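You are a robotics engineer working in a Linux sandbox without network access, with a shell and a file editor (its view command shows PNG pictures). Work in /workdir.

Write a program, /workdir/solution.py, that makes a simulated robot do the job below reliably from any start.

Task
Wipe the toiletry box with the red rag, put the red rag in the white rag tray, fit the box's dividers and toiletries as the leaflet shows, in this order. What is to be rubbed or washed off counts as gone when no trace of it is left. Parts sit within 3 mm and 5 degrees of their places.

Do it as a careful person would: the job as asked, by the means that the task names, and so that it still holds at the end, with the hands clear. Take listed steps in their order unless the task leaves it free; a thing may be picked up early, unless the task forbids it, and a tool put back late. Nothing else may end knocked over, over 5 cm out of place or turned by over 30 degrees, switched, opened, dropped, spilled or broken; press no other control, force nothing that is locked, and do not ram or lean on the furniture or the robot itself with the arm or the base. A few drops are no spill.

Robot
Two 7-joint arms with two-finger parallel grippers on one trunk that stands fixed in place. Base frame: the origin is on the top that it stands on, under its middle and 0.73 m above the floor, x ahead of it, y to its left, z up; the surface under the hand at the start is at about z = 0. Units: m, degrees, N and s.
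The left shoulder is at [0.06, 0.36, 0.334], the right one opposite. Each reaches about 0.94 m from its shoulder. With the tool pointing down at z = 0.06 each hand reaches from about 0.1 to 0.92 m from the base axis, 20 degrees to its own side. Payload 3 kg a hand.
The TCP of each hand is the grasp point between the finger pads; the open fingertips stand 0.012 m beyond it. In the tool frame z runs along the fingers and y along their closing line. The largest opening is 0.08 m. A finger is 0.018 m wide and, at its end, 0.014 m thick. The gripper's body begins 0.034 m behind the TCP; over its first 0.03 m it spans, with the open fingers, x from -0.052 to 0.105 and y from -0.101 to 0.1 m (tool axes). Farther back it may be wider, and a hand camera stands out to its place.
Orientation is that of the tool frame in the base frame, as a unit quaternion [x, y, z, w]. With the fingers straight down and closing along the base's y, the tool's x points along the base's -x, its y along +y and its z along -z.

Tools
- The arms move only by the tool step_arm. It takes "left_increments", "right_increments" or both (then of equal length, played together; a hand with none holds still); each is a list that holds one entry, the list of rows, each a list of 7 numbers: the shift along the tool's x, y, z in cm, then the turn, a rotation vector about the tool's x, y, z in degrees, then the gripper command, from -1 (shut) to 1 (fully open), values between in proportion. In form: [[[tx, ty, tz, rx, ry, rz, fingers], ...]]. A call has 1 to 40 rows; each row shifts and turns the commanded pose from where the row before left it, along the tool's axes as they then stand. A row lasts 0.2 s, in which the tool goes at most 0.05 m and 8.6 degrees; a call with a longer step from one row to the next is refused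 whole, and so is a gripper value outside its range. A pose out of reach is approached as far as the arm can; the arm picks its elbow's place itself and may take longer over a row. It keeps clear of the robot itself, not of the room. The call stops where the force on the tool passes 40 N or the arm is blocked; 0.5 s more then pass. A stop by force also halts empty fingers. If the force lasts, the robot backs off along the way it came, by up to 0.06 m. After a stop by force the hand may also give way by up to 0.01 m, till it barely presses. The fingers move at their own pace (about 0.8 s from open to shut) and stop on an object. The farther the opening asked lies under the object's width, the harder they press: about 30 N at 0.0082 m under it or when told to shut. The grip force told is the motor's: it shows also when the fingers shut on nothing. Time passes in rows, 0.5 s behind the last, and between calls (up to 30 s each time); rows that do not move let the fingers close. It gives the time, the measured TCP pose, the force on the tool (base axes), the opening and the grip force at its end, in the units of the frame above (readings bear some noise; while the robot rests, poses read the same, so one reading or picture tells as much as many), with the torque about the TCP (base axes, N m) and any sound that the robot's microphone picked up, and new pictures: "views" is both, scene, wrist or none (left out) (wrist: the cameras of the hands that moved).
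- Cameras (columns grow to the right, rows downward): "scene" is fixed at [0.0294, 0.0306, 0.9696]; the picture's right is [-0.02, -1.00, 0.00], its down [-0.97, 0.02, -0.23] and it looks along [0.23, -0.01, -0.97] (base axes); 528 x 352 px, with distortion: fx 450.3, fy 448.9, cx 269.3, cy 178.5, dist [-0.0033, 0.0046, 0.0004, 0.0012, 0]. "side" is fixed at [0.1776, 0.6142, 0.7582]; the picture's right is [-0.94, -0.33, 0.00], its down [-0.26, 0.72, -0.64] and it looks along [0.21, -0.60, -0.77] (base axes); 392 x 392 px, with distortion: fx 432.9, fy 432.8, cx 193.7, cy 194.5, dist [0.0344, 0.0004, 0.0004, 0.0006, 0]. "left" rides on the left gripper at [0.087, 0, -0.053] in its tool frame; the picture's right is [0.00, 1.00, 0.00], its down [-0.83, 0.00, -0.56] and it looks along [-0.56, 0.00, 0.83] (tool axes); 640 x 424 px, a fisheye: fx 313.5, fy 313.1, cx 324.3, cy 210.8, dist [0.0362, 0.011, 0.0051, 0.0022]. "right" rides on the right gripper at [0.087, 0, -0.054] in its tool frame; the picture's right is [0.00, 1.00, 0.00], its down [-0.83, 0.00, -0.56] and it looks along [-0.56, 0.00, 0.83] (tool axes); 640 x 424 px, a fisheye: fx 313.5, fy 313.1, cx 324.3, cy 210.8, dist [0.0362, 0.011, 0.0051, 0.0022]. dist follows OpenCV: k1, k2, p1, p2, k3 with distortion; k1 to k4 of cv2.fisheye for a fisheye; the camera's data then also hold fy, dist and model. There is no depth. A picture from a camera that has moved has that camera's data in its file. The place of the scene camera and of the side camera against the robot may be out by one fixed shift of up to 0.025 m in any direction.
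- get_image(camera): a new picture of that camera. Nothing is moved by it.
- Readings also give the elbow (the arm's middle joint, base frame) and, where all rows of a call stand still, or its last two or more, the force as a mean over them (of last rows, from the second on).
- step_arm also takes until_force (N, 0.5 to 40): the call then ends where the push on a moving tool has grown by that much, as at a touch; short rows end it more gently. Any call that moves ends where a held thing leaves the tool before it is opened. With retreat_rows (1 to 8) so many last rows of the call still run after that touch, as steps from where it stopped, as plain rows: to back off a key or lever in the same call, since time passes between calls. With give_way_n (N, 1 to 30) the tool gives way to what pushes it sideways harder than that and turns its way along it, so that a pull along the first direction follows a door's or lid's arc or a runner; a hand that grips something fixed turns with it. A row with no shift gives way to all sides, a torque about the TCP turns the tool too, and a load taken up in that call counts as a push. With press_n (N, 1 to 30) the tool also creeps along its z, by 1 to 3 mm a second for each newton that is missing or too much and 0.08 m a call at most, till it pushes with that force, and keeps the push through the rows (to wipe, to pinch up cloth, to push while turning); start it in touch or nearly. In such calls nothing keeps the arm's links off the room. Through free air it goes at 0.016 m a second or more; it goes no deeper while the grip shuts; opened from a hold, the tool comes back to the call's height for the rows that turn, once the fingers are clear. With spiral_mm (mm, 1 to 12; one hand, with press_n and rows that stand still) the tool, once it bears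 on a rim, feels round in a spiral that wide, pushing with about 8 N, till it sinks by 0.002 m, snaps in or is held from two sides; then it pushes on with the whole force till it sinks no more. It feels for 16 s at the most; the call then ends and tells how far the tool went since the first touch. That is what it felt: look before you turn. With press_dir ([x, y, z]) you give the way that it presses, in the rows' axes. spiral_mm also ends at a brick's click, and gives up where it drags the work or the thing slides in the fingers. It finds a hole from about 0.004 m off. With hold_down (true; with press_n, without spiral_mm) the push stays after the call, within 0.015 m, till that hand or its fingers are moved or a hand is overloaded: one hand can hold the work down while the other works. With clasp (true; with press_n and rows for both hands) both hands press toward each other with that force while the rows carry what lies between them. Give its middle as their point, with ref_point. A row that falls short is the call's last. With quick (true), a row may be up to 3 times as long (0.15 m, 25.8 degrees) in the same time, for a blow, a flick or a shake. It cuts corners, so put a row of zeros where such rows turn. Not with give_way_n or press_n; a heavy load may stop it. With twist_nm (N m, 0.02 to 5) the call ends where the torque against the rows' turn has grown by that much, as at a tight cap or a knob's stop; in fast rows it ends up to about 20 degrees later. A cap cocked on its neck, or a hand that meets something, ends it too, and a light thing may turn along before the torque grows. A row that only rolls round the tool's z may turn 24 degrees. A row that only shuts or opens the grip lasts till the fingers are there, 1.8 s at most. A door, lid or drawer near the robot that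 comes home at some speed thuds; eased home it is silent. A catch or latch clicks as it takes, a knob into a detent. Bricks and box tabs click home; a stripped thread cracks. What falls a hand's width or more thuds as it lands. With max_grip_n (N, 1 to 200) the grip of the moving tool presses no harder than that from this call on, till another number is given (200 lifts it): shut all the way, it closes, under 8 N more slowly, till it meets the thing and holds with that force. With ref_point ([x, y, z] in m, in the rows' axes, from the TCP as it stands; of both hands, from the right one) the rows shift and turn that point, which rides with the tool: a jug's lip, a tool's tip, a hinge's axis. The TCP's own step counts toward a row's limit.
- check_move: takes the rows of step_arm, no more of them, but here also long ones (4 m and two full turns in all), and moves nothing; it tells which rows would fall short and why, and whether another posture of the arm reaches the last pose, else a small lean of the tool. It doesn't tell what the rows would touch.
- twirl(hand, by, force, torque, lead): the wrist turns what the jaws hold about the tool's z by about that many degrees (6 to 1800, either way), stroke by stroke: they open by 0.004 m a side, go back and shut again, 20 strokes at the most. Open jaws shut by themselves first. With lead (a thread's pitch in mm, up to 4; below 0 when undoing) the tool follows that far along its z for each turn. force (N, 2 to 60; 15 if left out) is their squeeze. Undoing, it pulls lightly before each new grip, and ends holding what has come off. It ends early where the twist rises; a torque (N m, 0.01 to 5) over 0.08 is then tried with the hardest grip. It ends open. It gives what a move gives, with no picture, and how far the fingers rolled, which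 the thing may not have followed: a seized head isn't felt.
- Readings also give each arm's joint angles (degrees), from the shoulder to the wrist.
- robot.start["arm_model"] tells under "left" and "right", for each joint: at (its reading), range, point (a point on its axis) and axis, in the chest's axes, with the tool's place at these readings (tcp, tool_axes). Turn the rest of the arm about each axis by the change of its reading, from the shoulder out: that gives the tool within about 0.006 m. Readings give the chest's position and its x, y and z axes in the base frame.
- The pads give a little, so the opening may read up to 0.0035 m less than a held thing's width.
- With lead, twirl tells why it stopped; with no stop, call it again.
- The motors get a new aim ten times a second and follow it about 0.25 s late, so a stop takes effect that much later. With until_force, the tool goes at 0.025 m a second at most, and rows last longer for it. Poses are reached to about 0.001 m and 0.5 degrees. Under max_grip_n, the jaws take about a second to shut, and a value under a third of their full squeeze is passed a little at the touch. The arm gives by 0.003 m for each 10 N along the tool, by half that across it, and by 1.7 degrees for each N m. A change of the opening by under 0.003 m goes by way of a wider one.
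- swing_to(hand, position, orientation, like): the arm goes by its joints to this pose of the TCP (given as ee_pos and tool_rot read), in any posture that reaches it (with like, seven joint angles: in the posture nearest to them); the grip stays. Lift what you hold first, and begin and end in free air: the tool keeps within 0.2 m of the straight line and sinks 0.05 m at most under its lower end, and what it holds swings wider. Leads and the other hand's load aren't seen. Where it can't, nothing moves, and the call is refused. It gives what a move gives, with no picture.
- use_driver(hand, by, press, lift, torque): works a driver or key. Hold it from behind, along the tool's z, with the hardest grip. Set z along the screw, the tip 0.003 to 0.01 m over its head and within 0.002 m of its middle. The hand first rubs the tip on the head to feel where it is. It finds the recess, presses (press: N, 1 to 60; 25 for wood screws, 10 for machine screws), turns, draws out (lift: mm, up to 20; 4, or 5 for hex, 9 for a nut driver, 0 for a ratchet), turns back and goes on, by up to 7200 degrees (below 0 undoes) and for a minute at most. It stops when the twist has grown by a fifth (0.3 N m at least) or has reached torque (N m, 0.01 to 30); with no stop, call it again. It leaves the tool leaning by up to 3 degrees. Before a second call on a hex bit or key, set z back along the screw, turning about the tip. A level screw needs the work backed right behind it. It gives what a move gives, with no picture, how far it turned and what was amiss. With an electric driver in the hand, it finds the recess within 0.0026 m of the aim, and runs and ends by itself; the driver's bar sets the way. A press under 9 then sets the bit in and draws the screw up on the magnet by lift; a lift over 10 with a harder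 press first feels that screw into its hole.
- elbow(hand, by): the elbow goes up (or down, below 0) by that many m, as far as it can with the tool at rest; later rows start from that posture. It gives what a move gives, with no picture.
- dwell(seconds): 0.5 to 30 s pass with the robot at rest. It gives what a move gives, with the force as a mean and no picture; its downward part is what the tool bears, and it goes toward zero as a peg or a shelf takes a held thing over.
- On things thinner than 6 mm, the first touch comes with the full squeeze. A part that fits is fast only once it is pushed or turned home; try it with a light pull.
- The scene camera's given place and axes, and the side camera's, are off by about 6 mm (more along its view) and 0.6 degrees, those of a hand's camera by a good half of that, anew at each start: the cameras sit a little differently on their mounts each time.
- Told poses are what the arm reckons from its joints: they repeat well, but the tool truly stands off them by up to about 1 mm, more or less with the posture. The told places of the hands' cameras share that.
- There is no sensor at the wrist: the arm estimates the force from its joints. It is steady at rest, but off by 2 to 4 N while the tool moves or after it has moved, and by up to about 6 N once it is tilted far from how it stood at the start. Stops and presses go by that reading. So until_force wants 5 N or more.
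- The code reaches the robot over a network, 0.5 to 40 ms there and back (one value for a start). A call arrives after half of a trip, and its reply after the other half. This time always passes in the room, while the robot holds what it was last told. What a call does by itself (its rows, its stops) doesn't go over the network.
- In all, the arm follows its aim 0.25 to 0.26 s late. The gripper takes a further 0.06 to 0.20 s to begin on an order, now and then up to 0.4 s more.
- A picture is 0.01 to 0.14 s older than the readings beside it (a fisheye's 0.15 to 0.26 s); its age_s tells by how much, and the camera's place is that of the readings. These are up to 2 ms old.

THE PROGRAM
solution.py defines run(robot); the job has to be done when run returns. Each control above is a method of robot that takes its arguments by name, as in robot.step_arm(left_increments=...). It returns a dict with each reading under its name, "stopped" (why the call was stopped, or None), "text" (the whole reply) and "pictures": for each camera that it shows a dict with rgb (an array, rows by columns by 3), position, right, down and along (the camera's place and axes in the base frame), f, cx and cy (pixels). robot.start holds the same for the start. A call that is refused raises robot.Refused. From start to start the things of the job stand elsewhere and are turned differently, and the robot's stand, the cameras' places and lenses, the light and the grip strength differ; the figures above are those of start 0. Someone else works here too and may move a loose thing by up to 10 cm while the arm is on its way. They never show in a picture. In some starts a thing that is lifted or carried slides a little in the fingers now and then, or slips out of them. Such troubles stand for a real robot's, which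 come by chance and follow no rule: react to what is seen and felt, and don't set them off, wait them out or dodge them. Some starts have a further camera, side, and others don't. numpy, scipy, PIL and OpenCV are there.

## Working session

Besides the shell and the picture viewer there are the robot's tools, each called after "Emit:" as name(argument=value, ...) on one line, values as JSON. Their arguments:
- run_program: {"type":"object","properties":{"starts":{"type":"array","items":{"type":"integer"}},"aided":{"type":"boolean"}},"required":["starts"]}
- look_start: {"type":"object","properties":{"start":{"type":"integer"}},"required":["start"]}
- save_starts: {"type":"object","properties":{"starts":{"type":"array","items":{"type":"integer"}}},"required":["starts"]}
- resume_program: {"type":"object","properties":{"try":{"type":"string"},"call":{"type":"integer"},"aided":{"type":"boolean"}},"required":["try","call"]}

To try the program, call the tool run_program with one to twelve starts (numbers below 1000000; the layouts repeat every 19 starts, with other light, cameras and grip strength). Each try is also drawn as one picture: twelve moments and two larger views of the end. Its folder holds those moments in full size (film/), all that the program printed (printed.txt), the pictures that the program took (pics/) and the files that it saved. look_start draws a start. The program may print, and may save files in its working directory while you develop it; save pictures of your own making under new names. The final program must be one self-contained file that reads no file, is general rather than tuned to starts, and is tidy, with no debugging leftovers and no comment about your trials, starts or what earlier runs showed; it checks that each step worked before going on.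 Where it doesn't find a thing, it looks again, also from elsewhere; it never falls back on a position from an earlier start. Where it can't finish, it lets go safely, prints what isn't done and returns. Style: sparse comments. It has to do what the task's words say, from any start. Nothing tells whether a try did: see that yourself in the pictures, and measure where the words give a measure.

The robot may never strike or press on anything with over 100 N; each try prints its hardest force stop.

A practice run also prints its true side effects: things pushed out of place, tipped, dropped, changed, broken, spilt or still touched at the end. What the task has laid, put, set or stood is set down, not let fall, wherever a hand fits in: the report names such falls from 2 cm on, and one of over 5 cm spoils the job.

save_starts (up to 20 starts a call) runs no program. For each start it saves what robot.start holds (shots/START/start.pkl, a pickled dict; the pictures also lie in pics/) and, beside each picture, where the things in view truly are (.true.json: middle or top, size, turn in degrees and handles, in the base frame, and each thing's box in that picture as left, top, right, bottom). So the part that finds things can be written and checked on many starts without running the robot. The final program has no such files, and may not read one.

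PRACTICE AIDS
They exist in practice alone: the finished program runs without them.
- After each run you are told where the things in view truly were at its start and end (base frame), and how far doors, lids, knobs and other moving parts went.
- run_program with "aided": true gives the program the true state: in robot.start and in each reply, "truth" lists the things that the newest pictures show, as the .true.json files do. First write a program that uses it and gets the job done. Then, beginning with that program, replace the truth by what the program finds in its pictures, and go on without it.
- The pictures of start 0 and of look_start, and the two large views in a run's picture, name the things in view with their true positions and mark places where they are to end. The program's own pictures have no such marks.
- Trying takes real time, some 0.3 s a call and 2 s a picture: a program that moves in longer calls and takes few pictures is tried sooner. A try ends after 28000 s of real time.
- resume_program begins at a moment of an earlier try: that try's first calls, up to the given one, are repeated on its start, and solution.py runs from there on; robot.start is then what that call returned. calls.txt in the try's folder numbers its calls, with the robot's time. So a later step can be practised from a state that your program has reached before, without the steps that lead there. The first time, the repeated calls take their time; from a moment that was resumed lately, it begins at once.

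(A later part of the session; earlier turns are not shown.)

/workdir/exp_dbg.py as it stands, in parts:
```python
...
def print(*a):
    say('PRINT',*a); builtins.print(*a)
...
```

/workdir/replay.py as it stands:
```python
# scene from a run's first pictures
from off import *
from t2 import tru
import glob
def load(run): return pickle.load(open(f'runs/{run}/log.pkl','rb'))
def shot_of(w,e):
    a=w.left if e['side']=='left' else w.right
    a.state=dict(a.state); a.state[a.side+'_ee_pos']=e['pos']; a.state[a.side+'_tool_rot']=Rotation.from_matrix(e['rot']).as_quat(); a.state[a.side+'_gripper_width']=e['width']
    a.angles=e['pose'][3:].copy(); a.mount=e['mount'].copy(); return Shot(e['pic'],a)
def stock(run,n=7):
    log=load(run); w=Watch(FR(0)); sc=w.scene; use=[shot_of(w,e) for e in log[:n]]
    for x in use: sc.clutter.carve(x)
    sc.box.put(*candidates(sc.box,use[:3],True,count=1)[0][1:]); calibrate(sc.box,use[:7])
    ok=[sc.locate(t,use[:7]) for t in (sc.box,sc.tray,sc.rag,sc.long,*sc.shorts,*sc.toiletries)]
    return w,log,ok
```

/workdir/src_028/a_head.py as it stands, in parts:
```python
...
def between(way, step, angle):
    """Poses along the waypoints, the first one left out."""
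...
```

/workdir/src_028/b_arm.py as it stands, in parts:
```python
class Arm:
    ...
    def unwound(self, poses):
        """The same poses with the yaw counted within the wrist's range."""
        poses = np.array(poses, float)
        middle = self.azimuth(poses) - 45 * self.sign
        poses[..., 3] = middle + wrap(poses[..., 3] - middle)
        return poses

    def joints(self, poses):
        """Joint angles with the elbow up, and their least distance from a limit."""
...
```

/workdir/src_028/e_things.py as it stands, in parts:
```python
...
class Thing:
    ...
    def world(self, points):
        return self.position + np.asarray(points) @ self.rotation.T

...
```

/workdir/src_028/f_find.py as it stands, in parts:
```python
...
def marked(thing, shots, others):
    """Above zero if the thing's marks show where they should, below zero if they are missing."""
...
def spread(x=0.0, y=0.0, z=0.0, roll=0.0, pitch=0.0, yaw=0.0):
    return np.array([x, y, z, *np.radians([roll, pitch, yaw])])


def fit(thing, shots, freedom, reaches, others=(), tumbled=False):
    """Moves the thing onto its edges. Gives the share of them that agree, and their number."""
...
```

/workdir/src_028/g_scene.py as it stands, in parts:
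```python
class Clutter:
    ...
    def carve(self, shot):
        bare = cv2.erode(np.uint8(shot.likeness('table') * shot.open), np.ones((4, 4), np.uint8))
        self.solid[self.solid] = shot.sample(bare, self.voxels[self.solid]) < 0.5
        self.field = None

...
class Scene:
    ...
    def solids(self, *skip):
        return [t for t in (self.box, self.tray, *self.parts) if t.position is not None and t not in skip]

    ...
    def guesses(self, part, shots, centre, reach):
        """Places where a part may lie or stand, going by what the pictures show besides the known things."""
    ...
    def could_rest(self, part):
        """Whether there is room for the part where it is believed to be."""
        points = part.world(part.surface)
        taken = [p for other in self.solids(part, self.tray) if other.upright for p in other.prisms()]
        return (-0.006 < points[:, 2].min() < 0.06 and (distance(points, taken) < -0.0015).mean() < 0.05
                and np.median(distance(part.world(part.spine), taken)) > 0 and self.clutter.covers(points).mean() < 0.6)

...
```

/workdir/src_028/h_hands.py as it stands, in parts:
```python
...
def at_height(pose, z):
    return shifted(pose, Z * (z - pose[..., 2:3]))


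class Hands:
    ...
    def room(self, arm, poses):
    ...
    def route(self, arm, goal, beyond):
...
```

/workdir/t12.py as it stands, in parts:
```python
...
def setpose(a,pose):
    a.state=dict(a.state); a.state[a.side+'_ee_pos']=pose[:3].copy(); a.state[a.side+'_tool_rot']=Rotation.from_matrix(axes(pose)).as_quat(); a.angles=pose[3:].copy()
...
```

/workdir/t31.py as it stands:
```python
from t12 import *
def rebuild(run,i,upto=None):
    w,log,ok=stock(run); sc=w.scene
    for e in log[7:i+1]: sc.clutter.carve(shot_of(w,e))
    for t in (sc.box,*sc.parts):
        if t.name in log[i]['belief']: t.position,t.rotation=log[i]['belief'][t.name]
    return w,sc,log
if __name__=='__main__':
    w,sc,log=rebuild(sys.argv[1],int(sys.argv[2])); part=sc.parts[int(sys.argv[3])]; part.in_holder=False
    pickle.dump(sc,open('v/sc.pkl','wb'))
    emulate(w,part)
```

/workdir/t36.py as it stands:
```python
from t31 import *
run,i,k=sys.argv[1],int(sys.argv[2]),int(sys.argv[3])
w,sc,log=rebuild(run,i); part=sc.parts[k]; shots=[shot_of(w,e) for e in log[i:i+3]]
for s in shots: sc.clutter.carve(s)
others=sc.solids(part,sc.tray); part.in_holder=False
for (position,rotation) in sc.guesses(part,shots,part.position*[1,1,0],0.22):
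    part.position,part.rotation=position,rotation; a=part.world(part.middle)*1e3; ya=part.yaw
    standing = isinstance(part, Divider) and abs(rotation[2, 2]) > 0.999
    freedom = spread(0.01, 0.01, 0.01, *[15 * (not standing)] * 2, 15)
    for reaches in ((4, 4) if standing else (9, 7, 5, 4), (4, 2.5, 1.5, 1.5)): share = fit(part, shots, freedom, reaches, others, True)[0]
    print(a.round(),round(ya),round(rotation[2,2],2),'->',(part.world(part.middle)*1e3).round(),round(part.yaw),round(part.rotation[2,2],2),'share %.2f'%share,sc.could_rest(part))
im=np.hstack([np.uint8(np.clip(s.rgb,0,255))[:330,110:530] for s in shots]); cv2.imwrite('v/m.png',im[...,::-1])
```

```bash
cd /workdir && awk '/grasp balm pot left \[ 203/{f=1} f' runs/028_start8/trace.txt | cut -c1-230 | awk '!/check left/ || c++<3' | head -60; cat showlog.py; python showlog.py runs/028_start2 0.66 22 23 24; cp v/m.png v/m1.png; python showlog.py runs/028_start8 0.66 16 17 18
```

```text
     grasp balm pot left [ 203. -177.   22.] [13. -0.  4.] grip [ 0.  0. 60.] [ 0. 90.  0.] w 0.046
t253   play left 1 {'until_force': 12} [ 203.3 -176.4   37.2] F [-0.6 -1.5  0. ] w63.8 stopped in row 1 (left hand): the force on the tool changed by as much as was asked; the c
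     width 63.8 F [-0.6 -1.5  0. ]
PRINT Trying again: the hand met something at the balm pot
=== stand up balm pot
   check left [ 0.2  -0.18  0.2  13.3  -0.34  3.77] [   0.21   -0.18    0.22 -166.7    22.      0.  ] left hand would fall short: row 3, 4, 5, 6, 7, 8, 9, 10 (row 3: the arm would meet the other arm; short by 0.001 m and 10.0 degr
   check left [ 0.2  -0.18  0.2  13.3  -0.34  3.77] [   0.21   -0.18    0.22 -166.7    22.      0.  ] left hand would fall short: row 3, 4, 5, 6, 7, 8, 9, 10 (row 3: the arm would meet the other arm; short by 0.0 m and 17.0 degree
   check left [ 0.2  -0.18  0.2  13.3  -0.34  3.77] [   0.21   -0.18    0.22 -166.7    22.      0.  ] left hand would fall short: row 3, 4, 5, 6, 7, 8, 9, 10 (row 3: the arm would meet the other arm; short by 0.001 m and 22.0 degr
t267 snap 36 look_at<view left [ 193.6 -149.2  207.3] [-211.7   34.     0. ] w79.8 
     confirm balm pot  -> True err [-0.7 -1.  -1.7] yaw -0.0 tilt 89/90
     locate balm pot   -> True err [-0.7 -1.  -1.7] yaw -0.0 tilt 89/90
     confirm toiletry box   -> True err [-0.9 -1.1 -1. ] yaw -0.3 tilt 0/0
     locate toiletry box   -> True err [-0.9 -1.1 -1. ] yaw -0.3 tilt 0/0
     confirm long divider   -> True err [-0.2 -0.4 -0.6] yaw -0.0 tilt 0/0
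     locate long divider   -> True err [-0.2 -0.4 -0.6] yaw -0.0 tilt 0/0
     confirm lotion bottle   -> True err [-0.8 -0.4 -0.4] yaw -0.0 tilt 0/0
     locate lotion bottle   -> True err [-0.8 -0.4 -0.4] yaw -0.0 tilt 0/0
t270 snap 37 look_at<look_around left [ 357.5 -191.3  237.6] [-211.7   34.     0. ] w79.8 
t273 snap 38 look_at<look_around left [ 252.2 -186.3  247.4] [-241.7   22.     0. ] w79.8 
t274 snap 39 look_at<look_around left [ 163.2 -177.7  237. ] [-241.7   34.     0. ] w79.8 
     look_around balm pot ->  
PRINT Trying again: no clear way for the arm
=== stand up balm pot
t286 snap 40 look_at<look_around left [ 356.2 -191.4  237.8] [-211.7   34.     0. ] w79.8 
t288 snap 41 look_at<look_around left [ 252.4 -186.2  247.5] [-241.7   22.     0. ] w79.8 
t290 snap 42 look_at<look_around left [ 162.6 -177.5  237.6] [-241.7   34.     0. ] w79.8 
     look_around balm pot ->  
PRINT Trying again: no clear way for the arm
=== stand up balm pot
t297 snap 43 look_at<look_around left [ 357.4 -192.5  237.3] [-211.7   34.     0. ] w79.8 
t299 snap 44 look_at<look_around left [ 251.6 -185.7  248.4] [-241.7   22.     0. ] w79.8 
t301 snap 45 look_at<look_around left [ 163.1 -177.6  237.3] [-241.7   34.     0. ] w79.8 
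     look_around balm pot ->  
PRINT Trying again: no clear way for the arm
GAVE UP fit the balm pot too many tries
===== lotion bottle
PRINT Trying again: no clear way for the arm
===== lotion bottle
PRINT Trying again: no clear way for the arm
===== lotion bottle
PRINT Trying again: no clear way for the arm
GAVE UP fit the lotion bottle too many tries
===== toner bottle
PRINT Trying again: no clear way for the arm
===== toner bottle
PRINT Trying again: no clear way for the arm
===== toner bottle
t325 snap 46 look_at<view left [281.3 143.6 233.7] [-112.9   10.     0. ] w79.8 
     confirm toner bottle   -> True err [-0.5 -1.1 -0.6] yaw -1.2 tilt 0/0
     locate toner bottle   -> True err [-0.5 -1.1 -0.6] yaw -1.2 tilt 0/0
     confirm second short divider  -> False err [220.2  83.1  74.3] yaw -30.9 tilt 0/43
     locate second short divider   -> False err [220.2  83.1  74.3] yaw -30.9 tilt 0/43
t328 snap 47 pick<fit left [283.4 134.5 167.2] [-53.2  44.    0. ] w52.9 
     confirm toner bottle  -> True err [-0.2  0.2 -0.2] yaw 0.3 tilt 0/0
     grasp toner bottle left [284. 136.  88.] [-52.  44.  -0.] grip [ 6.  0. 88.] [ 0. 44.  0.] w 0.035
t331   play left 1 {'until_force': 12} [284.3 135.6  87.1] F [-2.4 -0.1 -2.1] w52.9 
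     width 35.0 F [-1.6  0.  -3.5]
t340 snap 48 sight<bring left [375.1 -50.1 243. ] [-90.5  44.   -0. ] w35.0 HELD toner bottle err [ 0.2  0.3 -0.6] yaw 0.3 tilt 1/0
     confirm toiletry box    -> True err [ 0.3 -0.1 -0.5] yaw -0.3 tilt 0/0
t343   play left 2 {'until_force': 10} [378.7 -47.7 179.3] F [-0.1  0.  -2.7] w35.0 
import sys,pickle,cv2,numpy as np
log=pickle.load(open(sys.argv[1]+'/log.pkl','rb')); sc=float(sys.argv[2]) if len(sys.argv)>2 else .66
if len(sys.argv)>3: log=[log[int(i)] for i in sys.argv[3:]]
cols=max(1,int(1.99/sc+.01)); ims=[]
for e in log:
    im=cv2.resize(e['pic']['rgb'][:,:,::-1],None,fx=sc,fy=sc,interpolation=cv2.INTER_AREA if sc<1 else cv2.INTER_CUBIC); cv2.putText(im,str(e['name']),(4,14),0,.5,(0,255,255),1); ims.append(im)
while len(ims)%cols: ims.append(ims[0]*0)
cv2.imwrite('v/m.png',np.vstack([np.hstack(ims[i:i+cols]) for i in range(0,len(ims),cols)]))
```

View /workdir/v/m1.png

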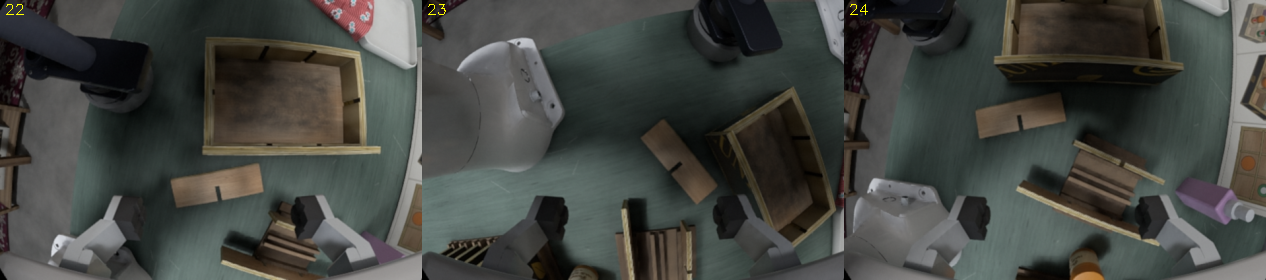

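View /workdir/v/m.png

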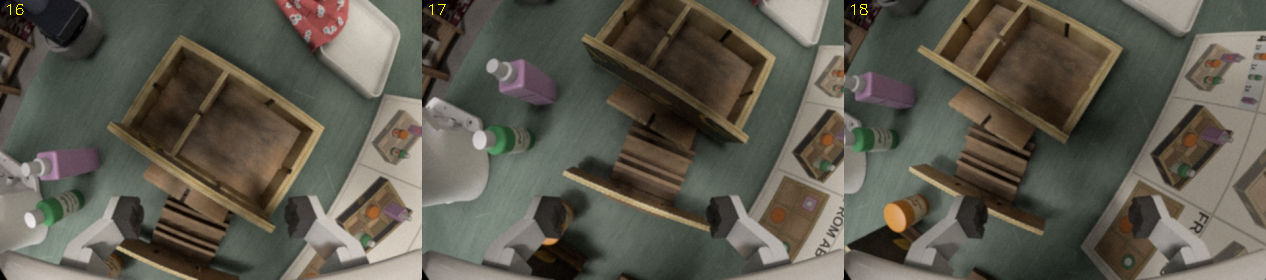

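```bash
cd /workdir && python t36.py 028_start2 22 0; python t36.py 028_start8 16 1;  python t36.py 028_start8 27 1
```

```text
[ 319. -177.   63.] -18 0.31 -> [ 319. -168.   57.] -9 -0.07 share 0.39 True
[ 312. -181.   38.] -11 0.11 -> [ 310. -170.   38.] -9 -0.05 share 0.36 False
[ 178. -124.   19.] -152 0.0 -> [ 182. -120.    2.] -155 -0.01 share 0.74 True
[ 331. -183.   19.] -12 0.12 -> [ 341. -175.   16.] -10 0.25 share 0.49 False
[ 329. -176.   70.] -21 0.33 -> [ 337. -172.   42.] -14 0.32 share 0.16 False
[ 324. -180.   41.] -15 0.12 -> [ 322. -173.   39.] -9 -0.09 share 0.27 False
[ 305. -173.   95.] -16 -0.42 -> [ 316. -171.   66.] -10 -0.51 share 0.28 True
[ 311. -179.   19.] 167 0.08 -> [ 306. -169.   13.] 170 -0.28 share 0.31 False
[224. -35.  22.] 9 1.0 -> [225. -39.  35.] 14 1.0 share 0.49 True
[ 296. -158.   22.] 168 1.0 -> [ 297. -157.   18.] 169 1.0 share 0.18 True
[158. -98.  42.] 24 1.0 -> [160. -99.  46.] 25 1.0 share 0.13 True
[224. -35.  30.] 15 1.0 -> [224. -35.  26.] 14 1.0 share 0.37 True
[ 254. -233.   30.] 0 1.0 -> [ 254. -235.   21.] 6 1.0 share 0.03 False
[ 284. -191.   42.] 177 1.0 -> [ 281. -189.   48.] 178 1.0 share 0.14 True
[ 334. -168.   63.] 19 0.1 -> [ 333. -167.   65.] 9 0.03 share 0.32 True
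[ 362. -167.   20.] 10 0.18 -> [ 366. -160.   13.] 10 -0.4 share 0.40 True
[ 336. -171.   16.] 9 0.04 -> [ 335. -165.   13.] 10 -0.4 share 0.45 True
[373.  17.  64.] 13 0.19 -> [377.  22.  54.] 22 0.19 share 0.22 False
[ 338. -224.   45.] -167 0.92 -> [ 340. -227.   32.] -165 0.92 share 0.55 False
[ 370. -218.   57.] 180 -0.77 -> [ 380. -218.   36.] 180 -0.82 share 0.57 False
[519.  89.  99.] 73 -0.37 -> [530. 101.  80.] 73 -0.44 share 0.38 True
[ 271. -337.   20.] 88 0.29 -> [ 273. -336.   28.] 83 0.22 share 0.15 False
[296. -65.  22.] 0 1.0 -> [295. -65.  16.] 0 1.0 share 0.30 True
[ 317. -251.   30.] 33 1.0 -> [ 318. -252.   24.] 36 1.0 share 0.08 False
[323. -95.  22.] 0 1.0 -> [323. -91.  22.] 0 1.0 share 0.40 True
[320.  22.  42.] 6 1.0 -> [324.  21.  45.] 2 1.0 share 0.14 True
[ 329. -242.   42.] 30 1.0 -> [ 333. -244.   32.] 34 1.0 share 0.13 True
[347.  40.  30.] 156 1.0 -> [347.  40.  27.] 156 1.0 share 0.11 False
[ 521. -132.   55.] -90 0.51 -> [ 512. -157.   62.] -86 0.68 share 0.37 True
[ 492. -172.   99.] 161 -0.75 -> [ 532. -174.   70.] 159 -0.73 share 0.38 True
[ 517. -130.   80.] 86 0.56 -> [ 510. -135.   88.] 90 0.3 share 0.35 False
[ 516. -187.   80.] 176 -0.66 -> [ 519. -201.   35.] 178 -0.94 share 0.15 True
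[497.  72. 120.] 48 0.66 -> [479.  56. 148.] 49 0.64 share 0.26 False
[350.  11.  67.] 47 -0.45 -> [350.   8.  77.] 54 -0.41 share 0.29 True
[508.  86. 102.] 50 -0.36 -> [507.  88. 100.] 60 -0.36 share 0.19 True
[324.  16.  82.] 29 -0.19 -> [326.  21.  77.] 30 0.13 share 0.28 True
[ 533. -134.   22.] 90 1.0 -> [ 542. -133.    4.] 92 1.0 share 0.42 False
[ 524. -137.   30.] 87 1.0 -> [ 513. -140.   37.] 84 1.0 share 0.14 True
[317.  25.  22.] 0 1.0 -> [323.  36.   3.] 3 1.0 share 0.18 False
[314.  22.  30.] 0 1.0 -> [314.  12.  47.] 1 1.0 share 0.17 True
[ 509. -128.   42.] 93 1.0 -> [ 519. -132.   26.] 91 1.0 share 0.28 True
[308.  16.  42.] 3 1.0 -> [314.  12.  47.] 1 1.0 share 0.18 True
```

```bash
cd /workdir && for s in 6 13; do echo "#### $s"; awk '/slipped out/{f=1} f' runs/028_start$s/trace.txt | grep -v "check left\|check right" | cut -c1-170 | head -48; done
```

```text
#### 6
PRINT Trying again: the first short divider slipped out
t68   play right 9 {} [287.5 -21.4  95.5] F [ 1.3  0.  -0.8] w0.0 stopped in row 3 (right hand): the held thing left the tool; the commanded pose is now the
     park  ->  right [-35.7 -26.   -1.1 138.9  -3.3  81.5 -10.5]
t81 snap 10 look_at<view left [272.8   2.4 207.4] [-59.2  34.    0. ] w79.9 
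t83 snap 11 look_at<view left [ 275.6 -118.7  207. ] [-59.2  34.    0. ] w79.9 
t85 snap 12 look_at<view left [378.8 -56.1 207.8] [-59.2  34.    0. ] w79.9 
     confirm toiletry box   -> True err [-0.3  0.  -0.1] yaw -0.2 tilt 0/0
     locate toiletry box   -> True err [-0.3  0.  -0.1] yaw -0.2 tilt 0/0
     confirm second short divider    -> True err [-0.4  0.5  0.3] yaw -0.3 tilt 0/0
     confirm long divider    -> True err [-0.2  0.5 -0.8] yaw 0.0 tilt 0/0
     confirm lotion bottle    -> True err [-0.3  0.7 -0. ] yaw -0.0 tilt 0/0
     locate_fallen first short divider   -> True err [-0.6  0.5 -0.4] yaw -0.1 tilt 0/0 at [287. -21.  30.]
     examine first short divider  -> True 
===== first short divider
     park  ->  left [-12.6 -27.1  -8.2 139.4  -6.2  82.4  -7.7]
t104 snap 13 look_at<view right [245.  -16.4 209.8] [175.9  34.    0. ] w79.5 
     confirm first short divider   -> True err [-0.   1.3 -0.6] yaw 0.4 tilt 0/0
     locate first short divider   -> True err [-0.   1.3 -0.6] yaw 0.4 tilt 0/0
     confirm second short divider   -> True err [0.1 0.9 0.1] yaw 0.1 tilt 0/0
     locate second short divider   -> True err [0.1 0.9 0.1] yaw 0.1 tilt 0/0
     confirm long divider   -> True err [ 0.3  1.  -1. ] yaw 0.2 tilt 0/0
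     locate long divider   -> True err [ 0.3  1.  -1. ] yaw 0.2 tilt 0/0
     confirm balm pot   -> True err [-0.1  0.9 -0.2] yaw 0.0 tilt 0/0
     locate balm pot   -> True err [-0.1  0.9 -0.2] yaw 0.0 tilt 0/0
     confirm lotion bottle   -> True err [ 0.6  1.2 -0.7] yaw -0.0 tilt 0/0
     locate lotion bottle   -> True err [ 0.6  1.2 -0.7] yaw -0.0 tilt 0/0
t107 snap 14 pick<fit right [287.8 -20.   81. ] [176.4   0.    0. ] w24.1 
     confirm first short divider  -> True err [-0.1  0.6  0.5] yaw -0.1 tilt 0/0
     grasp first short divider right [288. -20.  50.] [176.   0.   0.] grip [ 0.  0. 42.] [0. 0. 0.] w 0.006
t110   play right 1 {'until_force': 12} [287.2 -20.9  50.1] F [2.1 0.2 0.6] w24.1 
t113 snap 15 grasp<grasp right [287.6 -20.6  50.4] [175.9   0.    0. ] w5.6 HELD first short divider err [-0.1  0.4  0.5] yaw 0.3 tilt 0/0
     width 5.6 F [1.8 0.7 0.3]
LETGO first short divider
PRINT Trying again: the first short divider slipped out
     park  ->  right [-51.7 -26.5  13.4 138.5   2.   81.8 -16. ]
t128 snap 16 look_at<view left [271.6   3.5 206.9] [-59.2  34.    0. ] w79.9 
t131 snap 17 look_at<view left [ 275.  -117.2  207.3] [-59.2  34.    0. ] w79.9 
t133 snap 18 look_at<view left [378.7 -54.7 207.1] [-59.2  34.    0. ] w79.9 
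     confirm toiletry box   -> True err [-0.3 -0.3 -0.1] yaw -0.2 tilt 0/0
     locate toiletry box   -> True err [-0.3 -0.3 -0.1] yaw -0.2 tilt 0/0
     confirm second short divider    -> False err [0.1 2.9 0.1] yaw 0.1 tilt 7/0
     locate_fallen second short divider   -> True err [-0.6 -2.4  0.1] yaw -0.1 tilt 7/0 at [284. -65.  30.]
     confirm long divider    -> True err [ 0.2  0.5 -0.6] yaw -0.1 tilt 0/0
     confirm lotion bottle    -> True err [ 0.1  0.6 -0.2] yaw -0.0 tilt 0/0
     locate_fallen first short divider   -> False err [-0.9 17.6 -5. ] yaw 4.0 tilt 73/0 at [287. -20.  22.]
     examine first short divider  -> False 
     park  ->  left [-15.1 -26.9  -6.3 139.7  -5.2  82.1  -8.9]
t155 snap 19 survey<search right [ 401.1 -219.2  357.6] [ 0. 34.  0.] w0.0 
#### 13
PRINT Trying again: the first short divider slipped out
     park  ->  right [-35.5 -25.4  -1.3 138.4  -3.3  82.1 -10.4]
t74 snap 10 look_at<view left [ 269.9 -125.7  206.4] [-66.8  34.    0. ] w80.1 
t76 snap 11 look_at<view left [ 253.6 -245.2  207.8] [-66.8  34.    0. ] w80.1 
t78 snap 12 look_at<view left [ 364.2 -197.6  206.5] [-66.8  34.    0. ] w80.1 
     confirm toiletry box   -> True err [-0.8 -0.2  0. ] yaw 0.0 tilt 0/0
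     locate toiletry box   -> True err [-0.8 -0.2  0. ] yaw 0.0 tilt 0/0
     confirm second short divider    -> True err [-0.6 -2.6 -0.5] yaw -0.7 tilt 7/0
     locate_fallen first short divider   -> True err [-0.3  1.7  2. ] yaw -0.4 tilt 38/37 at [ 289. -156.   28.]
     examine first short divider  -> True 
=== stand up first short divider
t88 snap 13 look_at<look_around left [ 421.8 -238.5  248.5] [-81.8  22.    0. ] w80.1 
t90 snap 14 look_at<look_around left [ 294.7 -250.8  236.9] [-81.8  34.    0. ] w80.1 
t93 snap 15 look_at<look_around left [ 242.1 -244.6  237.1] [-36.8  34.    0. ] w80.1 
     look_around first short divider ->  
PRINT Trying again: no room for the hand at the first short divider
=== stand up first short divider
t109 snap 16 look_at<look_around left [ 437.  -227.1  248.2] [-21.8  22.    0. ] w80.1 
t111 snap 17 look_at<look_around left [ 327.5 -224.9  237.6] [-21.8  34.    0. ] w80.1 
t113 snap 18 look_at<look_around left [ 247.3 -235.4  236.7] [-21.8  34.    0. ] w80.1 
     look_around first short divider ->  
PRINT Trying again: no room for the hand at the first short divider
GAVE UP fit the first short divider too many tries
===== second short divider
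t129 snap 19 look_at<look_around left [ 443.7 -200.   248.5] [-21.8  22.    0. ] w80.1 
t131 snap 20 look_at<look_around left [ 335.5 -198.2  237.7] [-21.8  34.    0. ] w80.1 
t133 snap 21 look_at<look_around left [ 255.3 -208.9  237.5] [-21.8  34.    0. ] w80.1 
     look_around second short divider ->  
PRINT Trying again: no room for the hand at the second short divider
===== second short divider
t137 snap 22 look_at<look_around left [ 444.8 -198.6  247.7] [-21.8  22.    0. ] w80.1 
t139 snap 23 look_at<look_around left [ 334.2 -198.   237.4] [-21.8  34.    0. ] w80.1 
t140 snap 24 look_at<look_around left [ 255.7 -207.8  237.1] [-21.8  34.    0. ] w80.1 
     look_around second short divider ->  
PRINT Trying again: no room for the hand at the second short divider
GAVE UP fit the second short divider too many tries
===== balm pot
t149 snap 25 look_at<view left [ 370.  -261.1  207.1] [-210.   34.    0.] w80.1 
     confirm balm pot   -> True err [1.2 0.7 0.3] yaw -0.0 tilt 0/0
     locate balm pot   -> True err [1.2 0.7 0.3] yaw -0.0 tilt 0/0
     confirm lotion bottle   -> True err [ 0.8  0.4 -0.3] yaw -0.0 tilt 0/0
     locate lotion bottle   -> True err [ 0.8  0.4 -0.3] yaw -0.0 tilt 0/0
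t152 snap 26 pick<fit left [ 409.4 -279.7   97.9] [-240.   20.    0.] w64.0 
     confirm balm pot  -> False err [-47.8 -57.3   0.3] yaw -0.0 tilt 0/0
t155 snap 27 look_at<view left [ 372.3 -259.8  207.7] [-210.   34.    0.] w80.1 
     confirm balm pot   -> False err [-47.8 -57.3   0.3] yaw -0.0 tilt 0/0
     locate balm pot   -> True err [ 1.1  0.1 -0.6] yaw -0.0 tilt 0/0
     confirm lotion bottle   -> True err [ 0.3 -0.5  0. ] yaw -0.0 tilt 0/0
```

```bash
cd /workdir && cat falls.py; cat > t39.py <<'E'
from t31 import *
def ranking(sc,part,shots,centre):
    others=sc.solids(part,sc.tray); part.in_holder=False; out=[]
    for g,(position,rotation) in enumerate(sc.guesses(part,shots,centre,0.22)):
      for change in part.lookalikes:
        part.position, part.rotation = position + rotation @ (part.middle - change @ part.middle), rotation @ change
        standing = isinstance(part, Divider) and abs(rotation[2, 2]) > 0.999
        freedom = spread(0.01, 0.01, 0.01, *[15 * (not standing)] * 2, 15)
        for reaches in ((4, 4) if standing else (9, 7, 5, 4), (4, 2.5, 1.5, 1.5)): share,cnt = fit(part, shots, freedom, reaches, others, True)
        out.append(dict(g=g,share=share,cnt=cnt,rest=sc.could_rest(part),mark=marked(part,shots,others),mid=part.world(part.middle),rot=part.rotation,pos=part.position,standing=standing,low=part.world(part.surface)[:,2].min()))
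    return out
if __name__=='__main__':
    run,i,k=sys.argv[1],int(sys.argv[2]),int(sys.argv[3])
    w,sc,log=rebuild(run,i); part=sc.parts[k]; shots=[shot_of(w,e) for e in log[i:i+3]]
    for s in shots: sc.clutter.carve(s)
    for o in ranking(sc,part,shots,part.position*[1,1,0]):
        if o['share']>0.33: print(o['g'],(o['mid']*1e3).round(),round(o['rot'][2,2],2),'share %.2f cnt %d mark %.2f low %.0f'%(o['share'],o['cnt'],o['mark'],o['low']*1e3),o['rest'])
E
python t39.py 028_start2 22 0; echo; python t39.py 028_start8 16 1; echo; python t39.py 028_start6 16 0
```

```text
from replay import *
import re
def falls(pat='022_start*'):
    out=[]
    for d in sorted(glob.glob('runs/'+pat),key=lambda d:int(d.split('start')[1])):
        run=d[5:]; T=open(d+'/trace.txt').read().split('\n'); log=None
        for k,l in enumerate(T):
            m=re.match('PRINT Trying again: the (.*) slipped out',l)
            if m and 'rag' not in l:
                i=[int(re.search(r'snap (\d+)',x).group(1)) for x in T[k:k+12] if ' snap ' in x][:3]
                out.append((run,m.group(1),i))
    return out
def truth_of(log,name,idx):
    bel=log[idx[0]]['belief']; T=[t for i in idx for t in log[i]['truth'] or [] if t['name'] in name and 'centre' in t]
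    if 'short' in name:
        o=bel[[n for n in bel if 'short' in n and n!=name][0]]; T=[t for t in T if np.linalg.norm(np.array(t['centre'])-o[0]-o[1]@[0,0,.022])>.012]
    return T[-1] if T else None
if __name__=='__main__':
    from dbg import sheet
    ims=[]; last=None
    for run,name,idx in falls():
        if run!=last: log=load(run); last=run; w=Watch(FR(0))
        t=truth_of(log,name,idx)
        if not t: print(run,name,'no truth'); continue
        shots=[shot_of(w,log[i]) for i in idx]; c=np.array(t['centre'])
        sh=min(shots,key=lambda s:np.linalg.norm(s.project(c)-[320,170])); p=np.int32(np.clip(sh.project(c),[150,120],[490,304]))
        im=np.uint8(np.clip(sh.rgb,0,255))[p[1]-120:p[1]+120,p[0]-150:p[0]+150,::-1].copy()
        cv2.putText(im,f'{run[9:]} {name[:7]} t{t.get("tilt")}',(3,15),0,.55,(0,255,255),2); ims.append(im); print(run,name,idx,t['centre'],t.get('tilt'),'from',log[idx[0]]['belief'][name][0])
    sheet(ims,5)
0 [ 319. -168.   57.] -0.07 share 0.39 cnt 61 mark -0.09 low 11 True
0 [ 319. -168.   57.] 0.08 share 0.39 cnt 60 mark -0.08 low 11 True
1 [ 310. -170.   38.] -0.05 share 0.36 cnt 60 mark -0.12 low 8 False
1 [ 311. -170.   38.] 0.05 share 0.35 cnt 59 mark -0.14 low 7 False
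2 [ 182. -120.    2.] -0.01 share 0.74 cnt 177 mark -0.15 low -2 True
2 [ 182. -120.    2.] -0.01 share 0.77 cnt 184 mark 0.29 low -2 True
3 [ 341. -175.   16.] 0.25 share 0.49 cnt 67 mark -0.14 low 2 False
3 [ 341. -175.   16.] -0.24 share 0.50 cnt 69 mark -0.18 low 2 False
8 [225. -39.  35.] 1.0 share 0.49 cnt 82 mark -0.17 low 13 True
8 [225. -39.  35.] -1.0 share 0.49 cnt 82 mark 0.00 low 13 True
11 [224. -35.  26.] 1.0 share 0.37 cnt 62 mark -0.15 low 4 True
11 [224. -35.  26.] -1.0 share 0.37 cnt 62 mark -0.00 low 4 True

0 [ 333. -167.   66.] -0.0 share 0.34 cnt 73 mark -0.03 low 6 True
1 [ 366. -160.   13.] -0.4 share 0.40 cnt 97 mark -0.12 low 0 True
1 [ 366. -160.   13.] 0.4 share 0.40 cnt 97 mark -0.14 low 0 True
2 [ 335. -165.   13.] -0.4 share 0.45 cnt 102 mark -0.09 low 1 True
2 [ 335. -165.   13.] 0.4 share 0.45 cnt 102 mark -0.16 low 1 True
4 [ 340. -227.   32.] 0.92 share 0.55 cnt 73 mark -0.00 low -6 False
4 [ 339. -227.   31.] -0.92 share 0.55 cnt 72 mark -0.00 low -6 False
5 [ 380. -218.   36.] -0.82 share 0.57 cnt 79 mark 0.00 low -15 False
5 [ 373. -218.   40.] 0.83 share 0.54 cnt 77 mark -0.11 low -11 False
6 [530. 101.  80.] -0.44 share 0.38 cnt 79 mark -0.05 low 12 True
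6 [530. 101.  80.] 0.45 share 0.39 cnt 80 mark -0.10 low 12 True
10 [323. -91.  22.] 1.0 share 0.40 cnt 79 mark -0.12 low -0 True
10 [323. -91.  22.] -1.0 share 0.40 cnt 79 mark -0.05 low -0 True

2 [305.  92.  52.] 0.06 share 0.34 cnt 77 mark -0.15 low 17 True
3 [263. 147.  16.] -0.58 share 0.34 cnt 69 mark -0.10 low -1 True
3 [264. 147.  17.] 0.58 share 0.37 cnt 75 mark -0.11 low 1 True
6 [275. 144. 104.] 0.1 share 0.54 cnt 78 mark -0.00 low 43 True
6 [271. 144. 104.] -0.11 share 0.55 cnt 79 mark -0.00 low 43 True
7 [258. 177.  44.] -0.82 share 0.45 cnt 61 mark 0.00 low 21 False
7 [239. 175.  52.] 0.81 share 0.33 cnt 42 mark -0.14 low 20 False
9 [288. -39.  27.] 0.26 share 0.81 cnt 152 mark 0.29 low 18 False
9 [288. -39.  27.] -0.25 share 0.81 cnt 152 mark -0.15 low 19 False
```

```bash
cd /workdir && awk '/snap 39 /{f=1} f' runs/028_start8/trace.txt | cut -c1-330 | head -9; grep -h "no clear way" runs/0[12]*/trace.txt | wc -l; grep -l "no clear way" runs/0[12]*/trace.txt; cat > t40.py <<'E'
from t31 import *
w,sc,log=rebuild('028_start8',39); a=w.left; shot_of(w,log[39]); setpose(w.right,w.PARK['right'])
a.can_follow=lambda way: True
print(a.pose,a.joints(a.pose)); goal=a.unwound(w.PARK['left']); print(goal)
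print(w.route(a,goal,0))
hub=np.array([0.36,0.02]); start=a.pose
for h in (0.24,0.3,0.36,0.42):
  for det in (0,1):
    A,B=at_height(start,max(h,start[2])),at_height(goal,max(h,goal[2])); across=[A,np.r_[hub,A[2:]],np.r_[hub,B[2:]],B] if det else [A,B]
    print(h,det,w.room(a,np.vstack([A,between(across,0.02,10)])).min(),a.joints(between([start,*across,goal],0.03,15))[1].round(0))
E
python t40.py
```

```text
t274 snap 39 look_at<look_around left [ 163.2 -177.7  237. ] [-241.7   34.     0. ] w79.8 
     look_around balm pot ->  
   check left [   0.16   -0.18    0.24 -241.7    34.      0.  ] [   0.14   -0.21    0.21 -240.     34.      0.  ] left hand would fall short: row 2 (row 2: the arm would meet the other arm; short by 0.011 m and 0.0 degrees; no clear posture reaches the last pose from here; it does with the tool turned by [-14.0, 2.0, -6.0] degre
   check left [   0.16   -0.18    0.24 -241.7    34.      0.  ] [   0.14   -0.21    0.21 -240.     34.      0.  ] left hand would fall short: row 2 (row 2: the arm would meet the other arm; short by 0.013 m and 1.0 degrees; no clear posture reaches the last pose from here; it does with the tool turned by [-14.0, 2.0, -6.0] degre
   check left [   0.16   -0.18    0.24 -241.7    34.      0.  ] [   0.14   -0.21    0.21 -240.     34.      0.  ] left hand would fall short: row 2 (row 2: the arm would meet the other arm; short by 0.012 m and 1.0 degrees; no clear posture reaches the last pose from here; it does with the tool turned by [-14.0, 2.0, -6.0] degre
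PRINT Trying again: no clear way for the arm
=== stand up balm pot
t286 snap 40 look_at<look_around left [ 356.2 -191.4  237.8] [-211.7   34.     0. ] w79.8 
t288 snap 41 look_at<look_around left [ 252.4 -186.2  247.5] [-241.7   22.     0. ] w79.8 
22
runs/017_start1/trace.txt
runs/020_start19/trace.txt
runs/020_start22/trace.txt
runs/020_start23/trace.txt
runs/028_start8/trace.txt
[   0.163   -0.178    0.237 -241.696   34.       0.   ] (array([[  73.745,    1.731,    0.   ,  140.971,  -60.067,    7.749, -110.126]]), array([4.749]))
[ 0.38  0.5   0.36 10.   15.    0.  ]
None
0.24 0 0.0025933167709208914 [ 5. 12. 18. 17. 17. 17. 19. 19. 18. 17. 17. 16. 16. 15. 15. 16. 16. 17. 18. 19. 20. 20. 20. 20. 20. 20. 20.]
0.24 1 0.030336788580276056 [  5.   3.   0.  -2.  -4.  -7.  -8. -12. -31. -42. -49.  -5.   5.  17.  20.  20.  20.  20.  20.  20.  20.  20.  20.  20.  20.  20.  20.  20.  20.  20.  20.  20.  20.  20.  20.  20.  20.  20.  20.  20.  20.  20.  20.
  20.  20.  20.]
0.3 0 0.002974488247152216 [ 6.  8. 11. 16. 15. 14. 15. 16. 18. 20. 20. 20. 20. 19. 19. 18. 18. 18. 19. 20. 20. 20. 20. 20. 20. 20. 20. 20.]
0.3 1 0.030336788580276056 [  6.   8.  11.   9.   7.   6.   5.   4.   4.   4.  -1. -11. -20.   7.  14.  19.  20.  20.  20.  20.  20.  20.  20.  20.  20.  20.  20.  20.  20.  20.  20.  20.  20.  20.  20.  20.  20.  20.  20.  20.  20.  20.  20.
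  20.  20.  20.  20.  20.]
0.36 0 0.002974488247152216 [ 7.  9. 12. 14. 13. 13. 12. 12. 13. 14. 16. 19. 20. 20. 20. 20. 20. 20. 20. 20. 20. 20. 20. 20. 20. 20. 20. 20. 20. 20.]
0.36 1 0.030336788580276056 [  7.   9.  12.  14.  13.  17.  17.  16.  15.  15.  15.  12.   5.  -3. -10.  17.  19.  20.  20.  20.  20.  20.  20.  20.  20.  20.  20.  20.  20.  20.  20.  20.  20.  20.  20.  20.  20.  20.  20.  20.  20.  20.  20.
  20.  20.  20.  20.  20.  20.  20.]
0.42 0 0.002974488247152216 [ 7. 10. 13. 13. 12. 11. 11. 10. 10. 10. 11. 12. 15. 18. 20. 20. 20. 20. 20. 20. 20. 20. 20. 20. 20. 20. 20. 20. 20. 20. 20. 20. 20.]
0.42 1 0.030336788580276056 [ 7. 10. 13. 13. 12. 11. 11. 15. 20. 20. 20. 20. 20. 14.  7.  1. -6. 20. 20. 20. 20. 20. 20. 20. 20. 20. 20. 20. 20. 20. 20. 20. 20. 20. 20. 20. 20. 20. 20. 20. 20. 20. 20. 20. 20. 20. 20. 20. 20. 20. 20. 20. 20.]
```

```bash
cd /workdir && for s in 1 9 17; do echo "#### $s"; grep -n "40 N\|passed\|too high\|blocked" runs/028_start$s/trace.txt | cut -c1-200; done; grep -n "stopped in" runs/028_start17/trace.txt | grep -v "changed by as much" | cut -c1-220;  grep -n "stopped in" runs/028_start9/trace.txt | grep -v "changed by as much" | cut -c1-220; grep -n "drag \|PRINT\|set_aside\|locate_fallen" runs/028_start17/trace.txt | cut -c1-150 | head -70
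```

```text
#### 1
#### 9
128:t294   play left 8 {'press_n': 5, 'until_force': 18} [421.   29.4  56.4] F [0.9 1.7 0.1] w0.0 stopped in row 4 (left hand): the force on the tool passed its limit at 40 N (the readings
#### 17
518:t1222   play left 1 {'until_force': 12} [390.9 -62.8  13. ] F [0.8 0.3 1.4] w62.0 stopped in row 1 (left hand): the force on the tool passed its limit at 40 N (the readings
542:t1260   play right 2 {} [391.3 -65.6  12.5] F [ 1.3  0.7 -1.9] w51.8 stopped in row 1 (right hand): the force on the tool passed its limit at 40 N (the reading
601:t1434   play left 16 {'until_force': 10} [239.  119.1  63.9] F [ 0.6 -0.7  0.3] w0.0 stopped in row 13 (left hand): the force on the tool passed its limit at 40 N (the reading
404:t1022   play right 42 {} [239.9 -77.1 218.7] F [ 3.3  0.1 -1.6] w0.0 stopped in row 24 (right hand): the held thing left the tool; the commanded pose is now th heard: thud
518:t1222   play left 1 {'until_force': 12} [390.9 -62.8  13. ] F [0.8 0.3 1.4] w62.0 stopped in row 1 (left hand): the force on the tool passed its limit at 40 N (the readings
520:t1226   play left 4 {} [390.6 -62.7  38. ] F [-0.1  1.1  1.1] w0.0 stopped in row 4 (left hand): the held thing left the tool; the commanded pose is now the 
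542:t1260   play right 2 {} [391.3 -65.6  12.5] F [ 1.3  0.7 -1.9] w51.8 stopped in row 1 (right hand): the force on the tool passed its limit at 40 N (the reading
601:t1434   play left 16 {'until_force': 10} [239.  119.1  63.9] F [ 0.6 -0.7  0.3] w0.0 stopped in row 13 (left hand): the force on the tool passed its limit at 40 N (the reading
128:t294   play left 8 {'press_n': 5, 'until_force': 18} [421.   29.4  56.4] F [0.9 1.7 0.1] w0.0 stopped in row 4 (left hand): the force on the tool passed its limit at 40 N (the readings
37:PRINT Trying again: the first short divider slipped out
52:     locate_fallen long divider   -> True err [ 0.4 -2.1  0.8] yaw -0.3 tilt 6/0 at [ 129. -122.   31.]
53:     locate_fallen first short divider   -> False err [  6.7 -27.1  -8. ] yaw 1.0 tilt 0/0 at [137. -65.  22.]
73:     locate_fallen first short divider   -> False err [-6.6  0.5 -6. ] yaw 1.0 tilt 71/0 at [120. -95.  22.]
83:     locate_fallen first short divider   -> True err [ 0.4 -0.9  1.4] yaw 0.7 tilt 71/70 at [127. -96.  29.]
95:     locate_fallen first short divider   -> True err [ 0.3 -1.4 -0.5] yaw -0.0 tilt 71/67 at [127. -96.  27.]
115:     set_aside long divider -> False 
124:t230 snap 29 pick<set_aside left [288.5 -76.4 139.8] [ 0. 10.  0.] w56.1 
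131:     set_aside lotion bottle -> True 
132:     set_aside long divider -> False 
149:     locate_fallen first short divider   -> True err [-0.6  0.3 -1.2] yaw 0.0 tilt 72/59 at [132. -95.  27.]
151:     drag first short divider    -> True 
163:     locate_fallen first short divider   -> True err [-0.4  0.3 -1. ] yaw 0.1 tilt 72/59 at [133. -95.  27.]
165:     drag first short divider    -> True 
176:     locate_fallen first short divider   -> True err [-0.6  0.4 -0.3] yaw 0.1 tilt 73/59 at [133. -95.  27.]
178:     drag first short divider    -> True 
188:     locate_fallen first short divider   -> True err [0.5 0.5 0.1] yaw 0.1 tilt 73/59 at [133. -95.  27.]
190:     drag first short divider    -> True 
191:PRINT Trying again: no room for the hand at the first short divider
216:     locate_fallen first short divider   -> True err [-0.2  0.9 -0.1] yaw 0.2 tilt 72/58 at [134. -94.  27.]
218:     drag first short divider    -> True 
228:     locate_fallen first short divider   -> True err [-0.5  0.8 -0.3] yaw 0.1 tilt 73/59 at [133. -94.  27.]
230:     drag first short divider    -> True 
241:     locate_fallen first short divider   -> False err [ 69.4 -18.3  -8. ] yaw 1.0 tilt 0/0 at [203. -55.  22.]
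264:     locate_fallen first short divider   -> True err [126.1 100.5  52.7] yaw 42.3 tilt 0/71 at [260.  64.  83.]
273:     locate_fallen first short divider   -> False err [126.1 100.5  -8. ] yaw 1.0 tilt 0/0 at [260.  64.  22.]
284:     locate_fallen first short divider   -> True err [0.5 1.5 5.1] yaw 0.1 tilt 72/46 at [141. -93.  32.]
296:     locate_fallen first short divider   -> True err [ 0.6 -1.8 -4.7] yaw 0.2 tilt 72/93 at [141. -97.  22.]
299:     drag first short divider    -> True 
310:t778 snap 70 pick<set_aside left [ 132.9 -123.    82.1] [-0.7 10.  -0. ] w24.1 
320:     set_aside long divider -> True 
330:     locate_fallen first short divider   -> False err [ 2.2  5.8 -1. ] yaw 1.0 tilt 90/0 at [141. -75.  22.]
343:     locate_fallen first short divider   -> True err [172.6 116.   52.1] yaw -45.4 tilt 0/116 at [306.  76.  82.]
352:     locate_fallen first short divider   -> False err [172.6 116.   -8. ] yaw 0.0 tilt 0/0 at [306.  76.  22.]
364:     locate_fallen first short divider   -> True err [ 0.3 -0.7 -0.7] yaw 0.4 tilt 90/96 at [139. -82.  22.]
372:     locate_fallen first short divider   -> True err [ 0.5 -0.9 -0.9] yaw 0.1 tilt 90/95 at [140. -82.  22.]
387:t955 snap 95 pick<set_aside left [134.4 -40.3  81.5] [-0.7 10.  -0. ] w23.8 
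397:     set_aside second short divider -> True 
405:PRINT Trying again: the first short divider slipped out
418:     locate_fallen first short divider   -> True err [-0.2 -0.4  0. ] yaw -0.3 tilt 0/0 at [238. -91.  22.]
502:PRINT Trying again: the long divider slipped out
511:     locate_fallen long divider   -> True err [ 0.6 -0.8  0. ] yaw 0.3 tilt 90/90 at [396. -40.   3.]
521:PRINT Trying again: the long divider slipped out
530:     locate_fallen long divider   -> True err [ 1.1 -0.8  0. ] yaw -0.3 tilt 90/90 at [395. -42.   3.]
544:PRINT Trying again: the fingers did not get the long divider
556:t1289 snap 127 pick<set_aside left [ 300.2 -119.9  139.6] [ 0.1 10.  -0. ] w56.1 
563:     set_aside lotion bottle -> True 
614:PRINT Trying again: the balm pot slipped out
621:     locate_fallen balm pot   -> True err [ 0.3 -0.5  0.1] yaw 0.0 tilt 0/0 at [ 435. -149.   34.]
```

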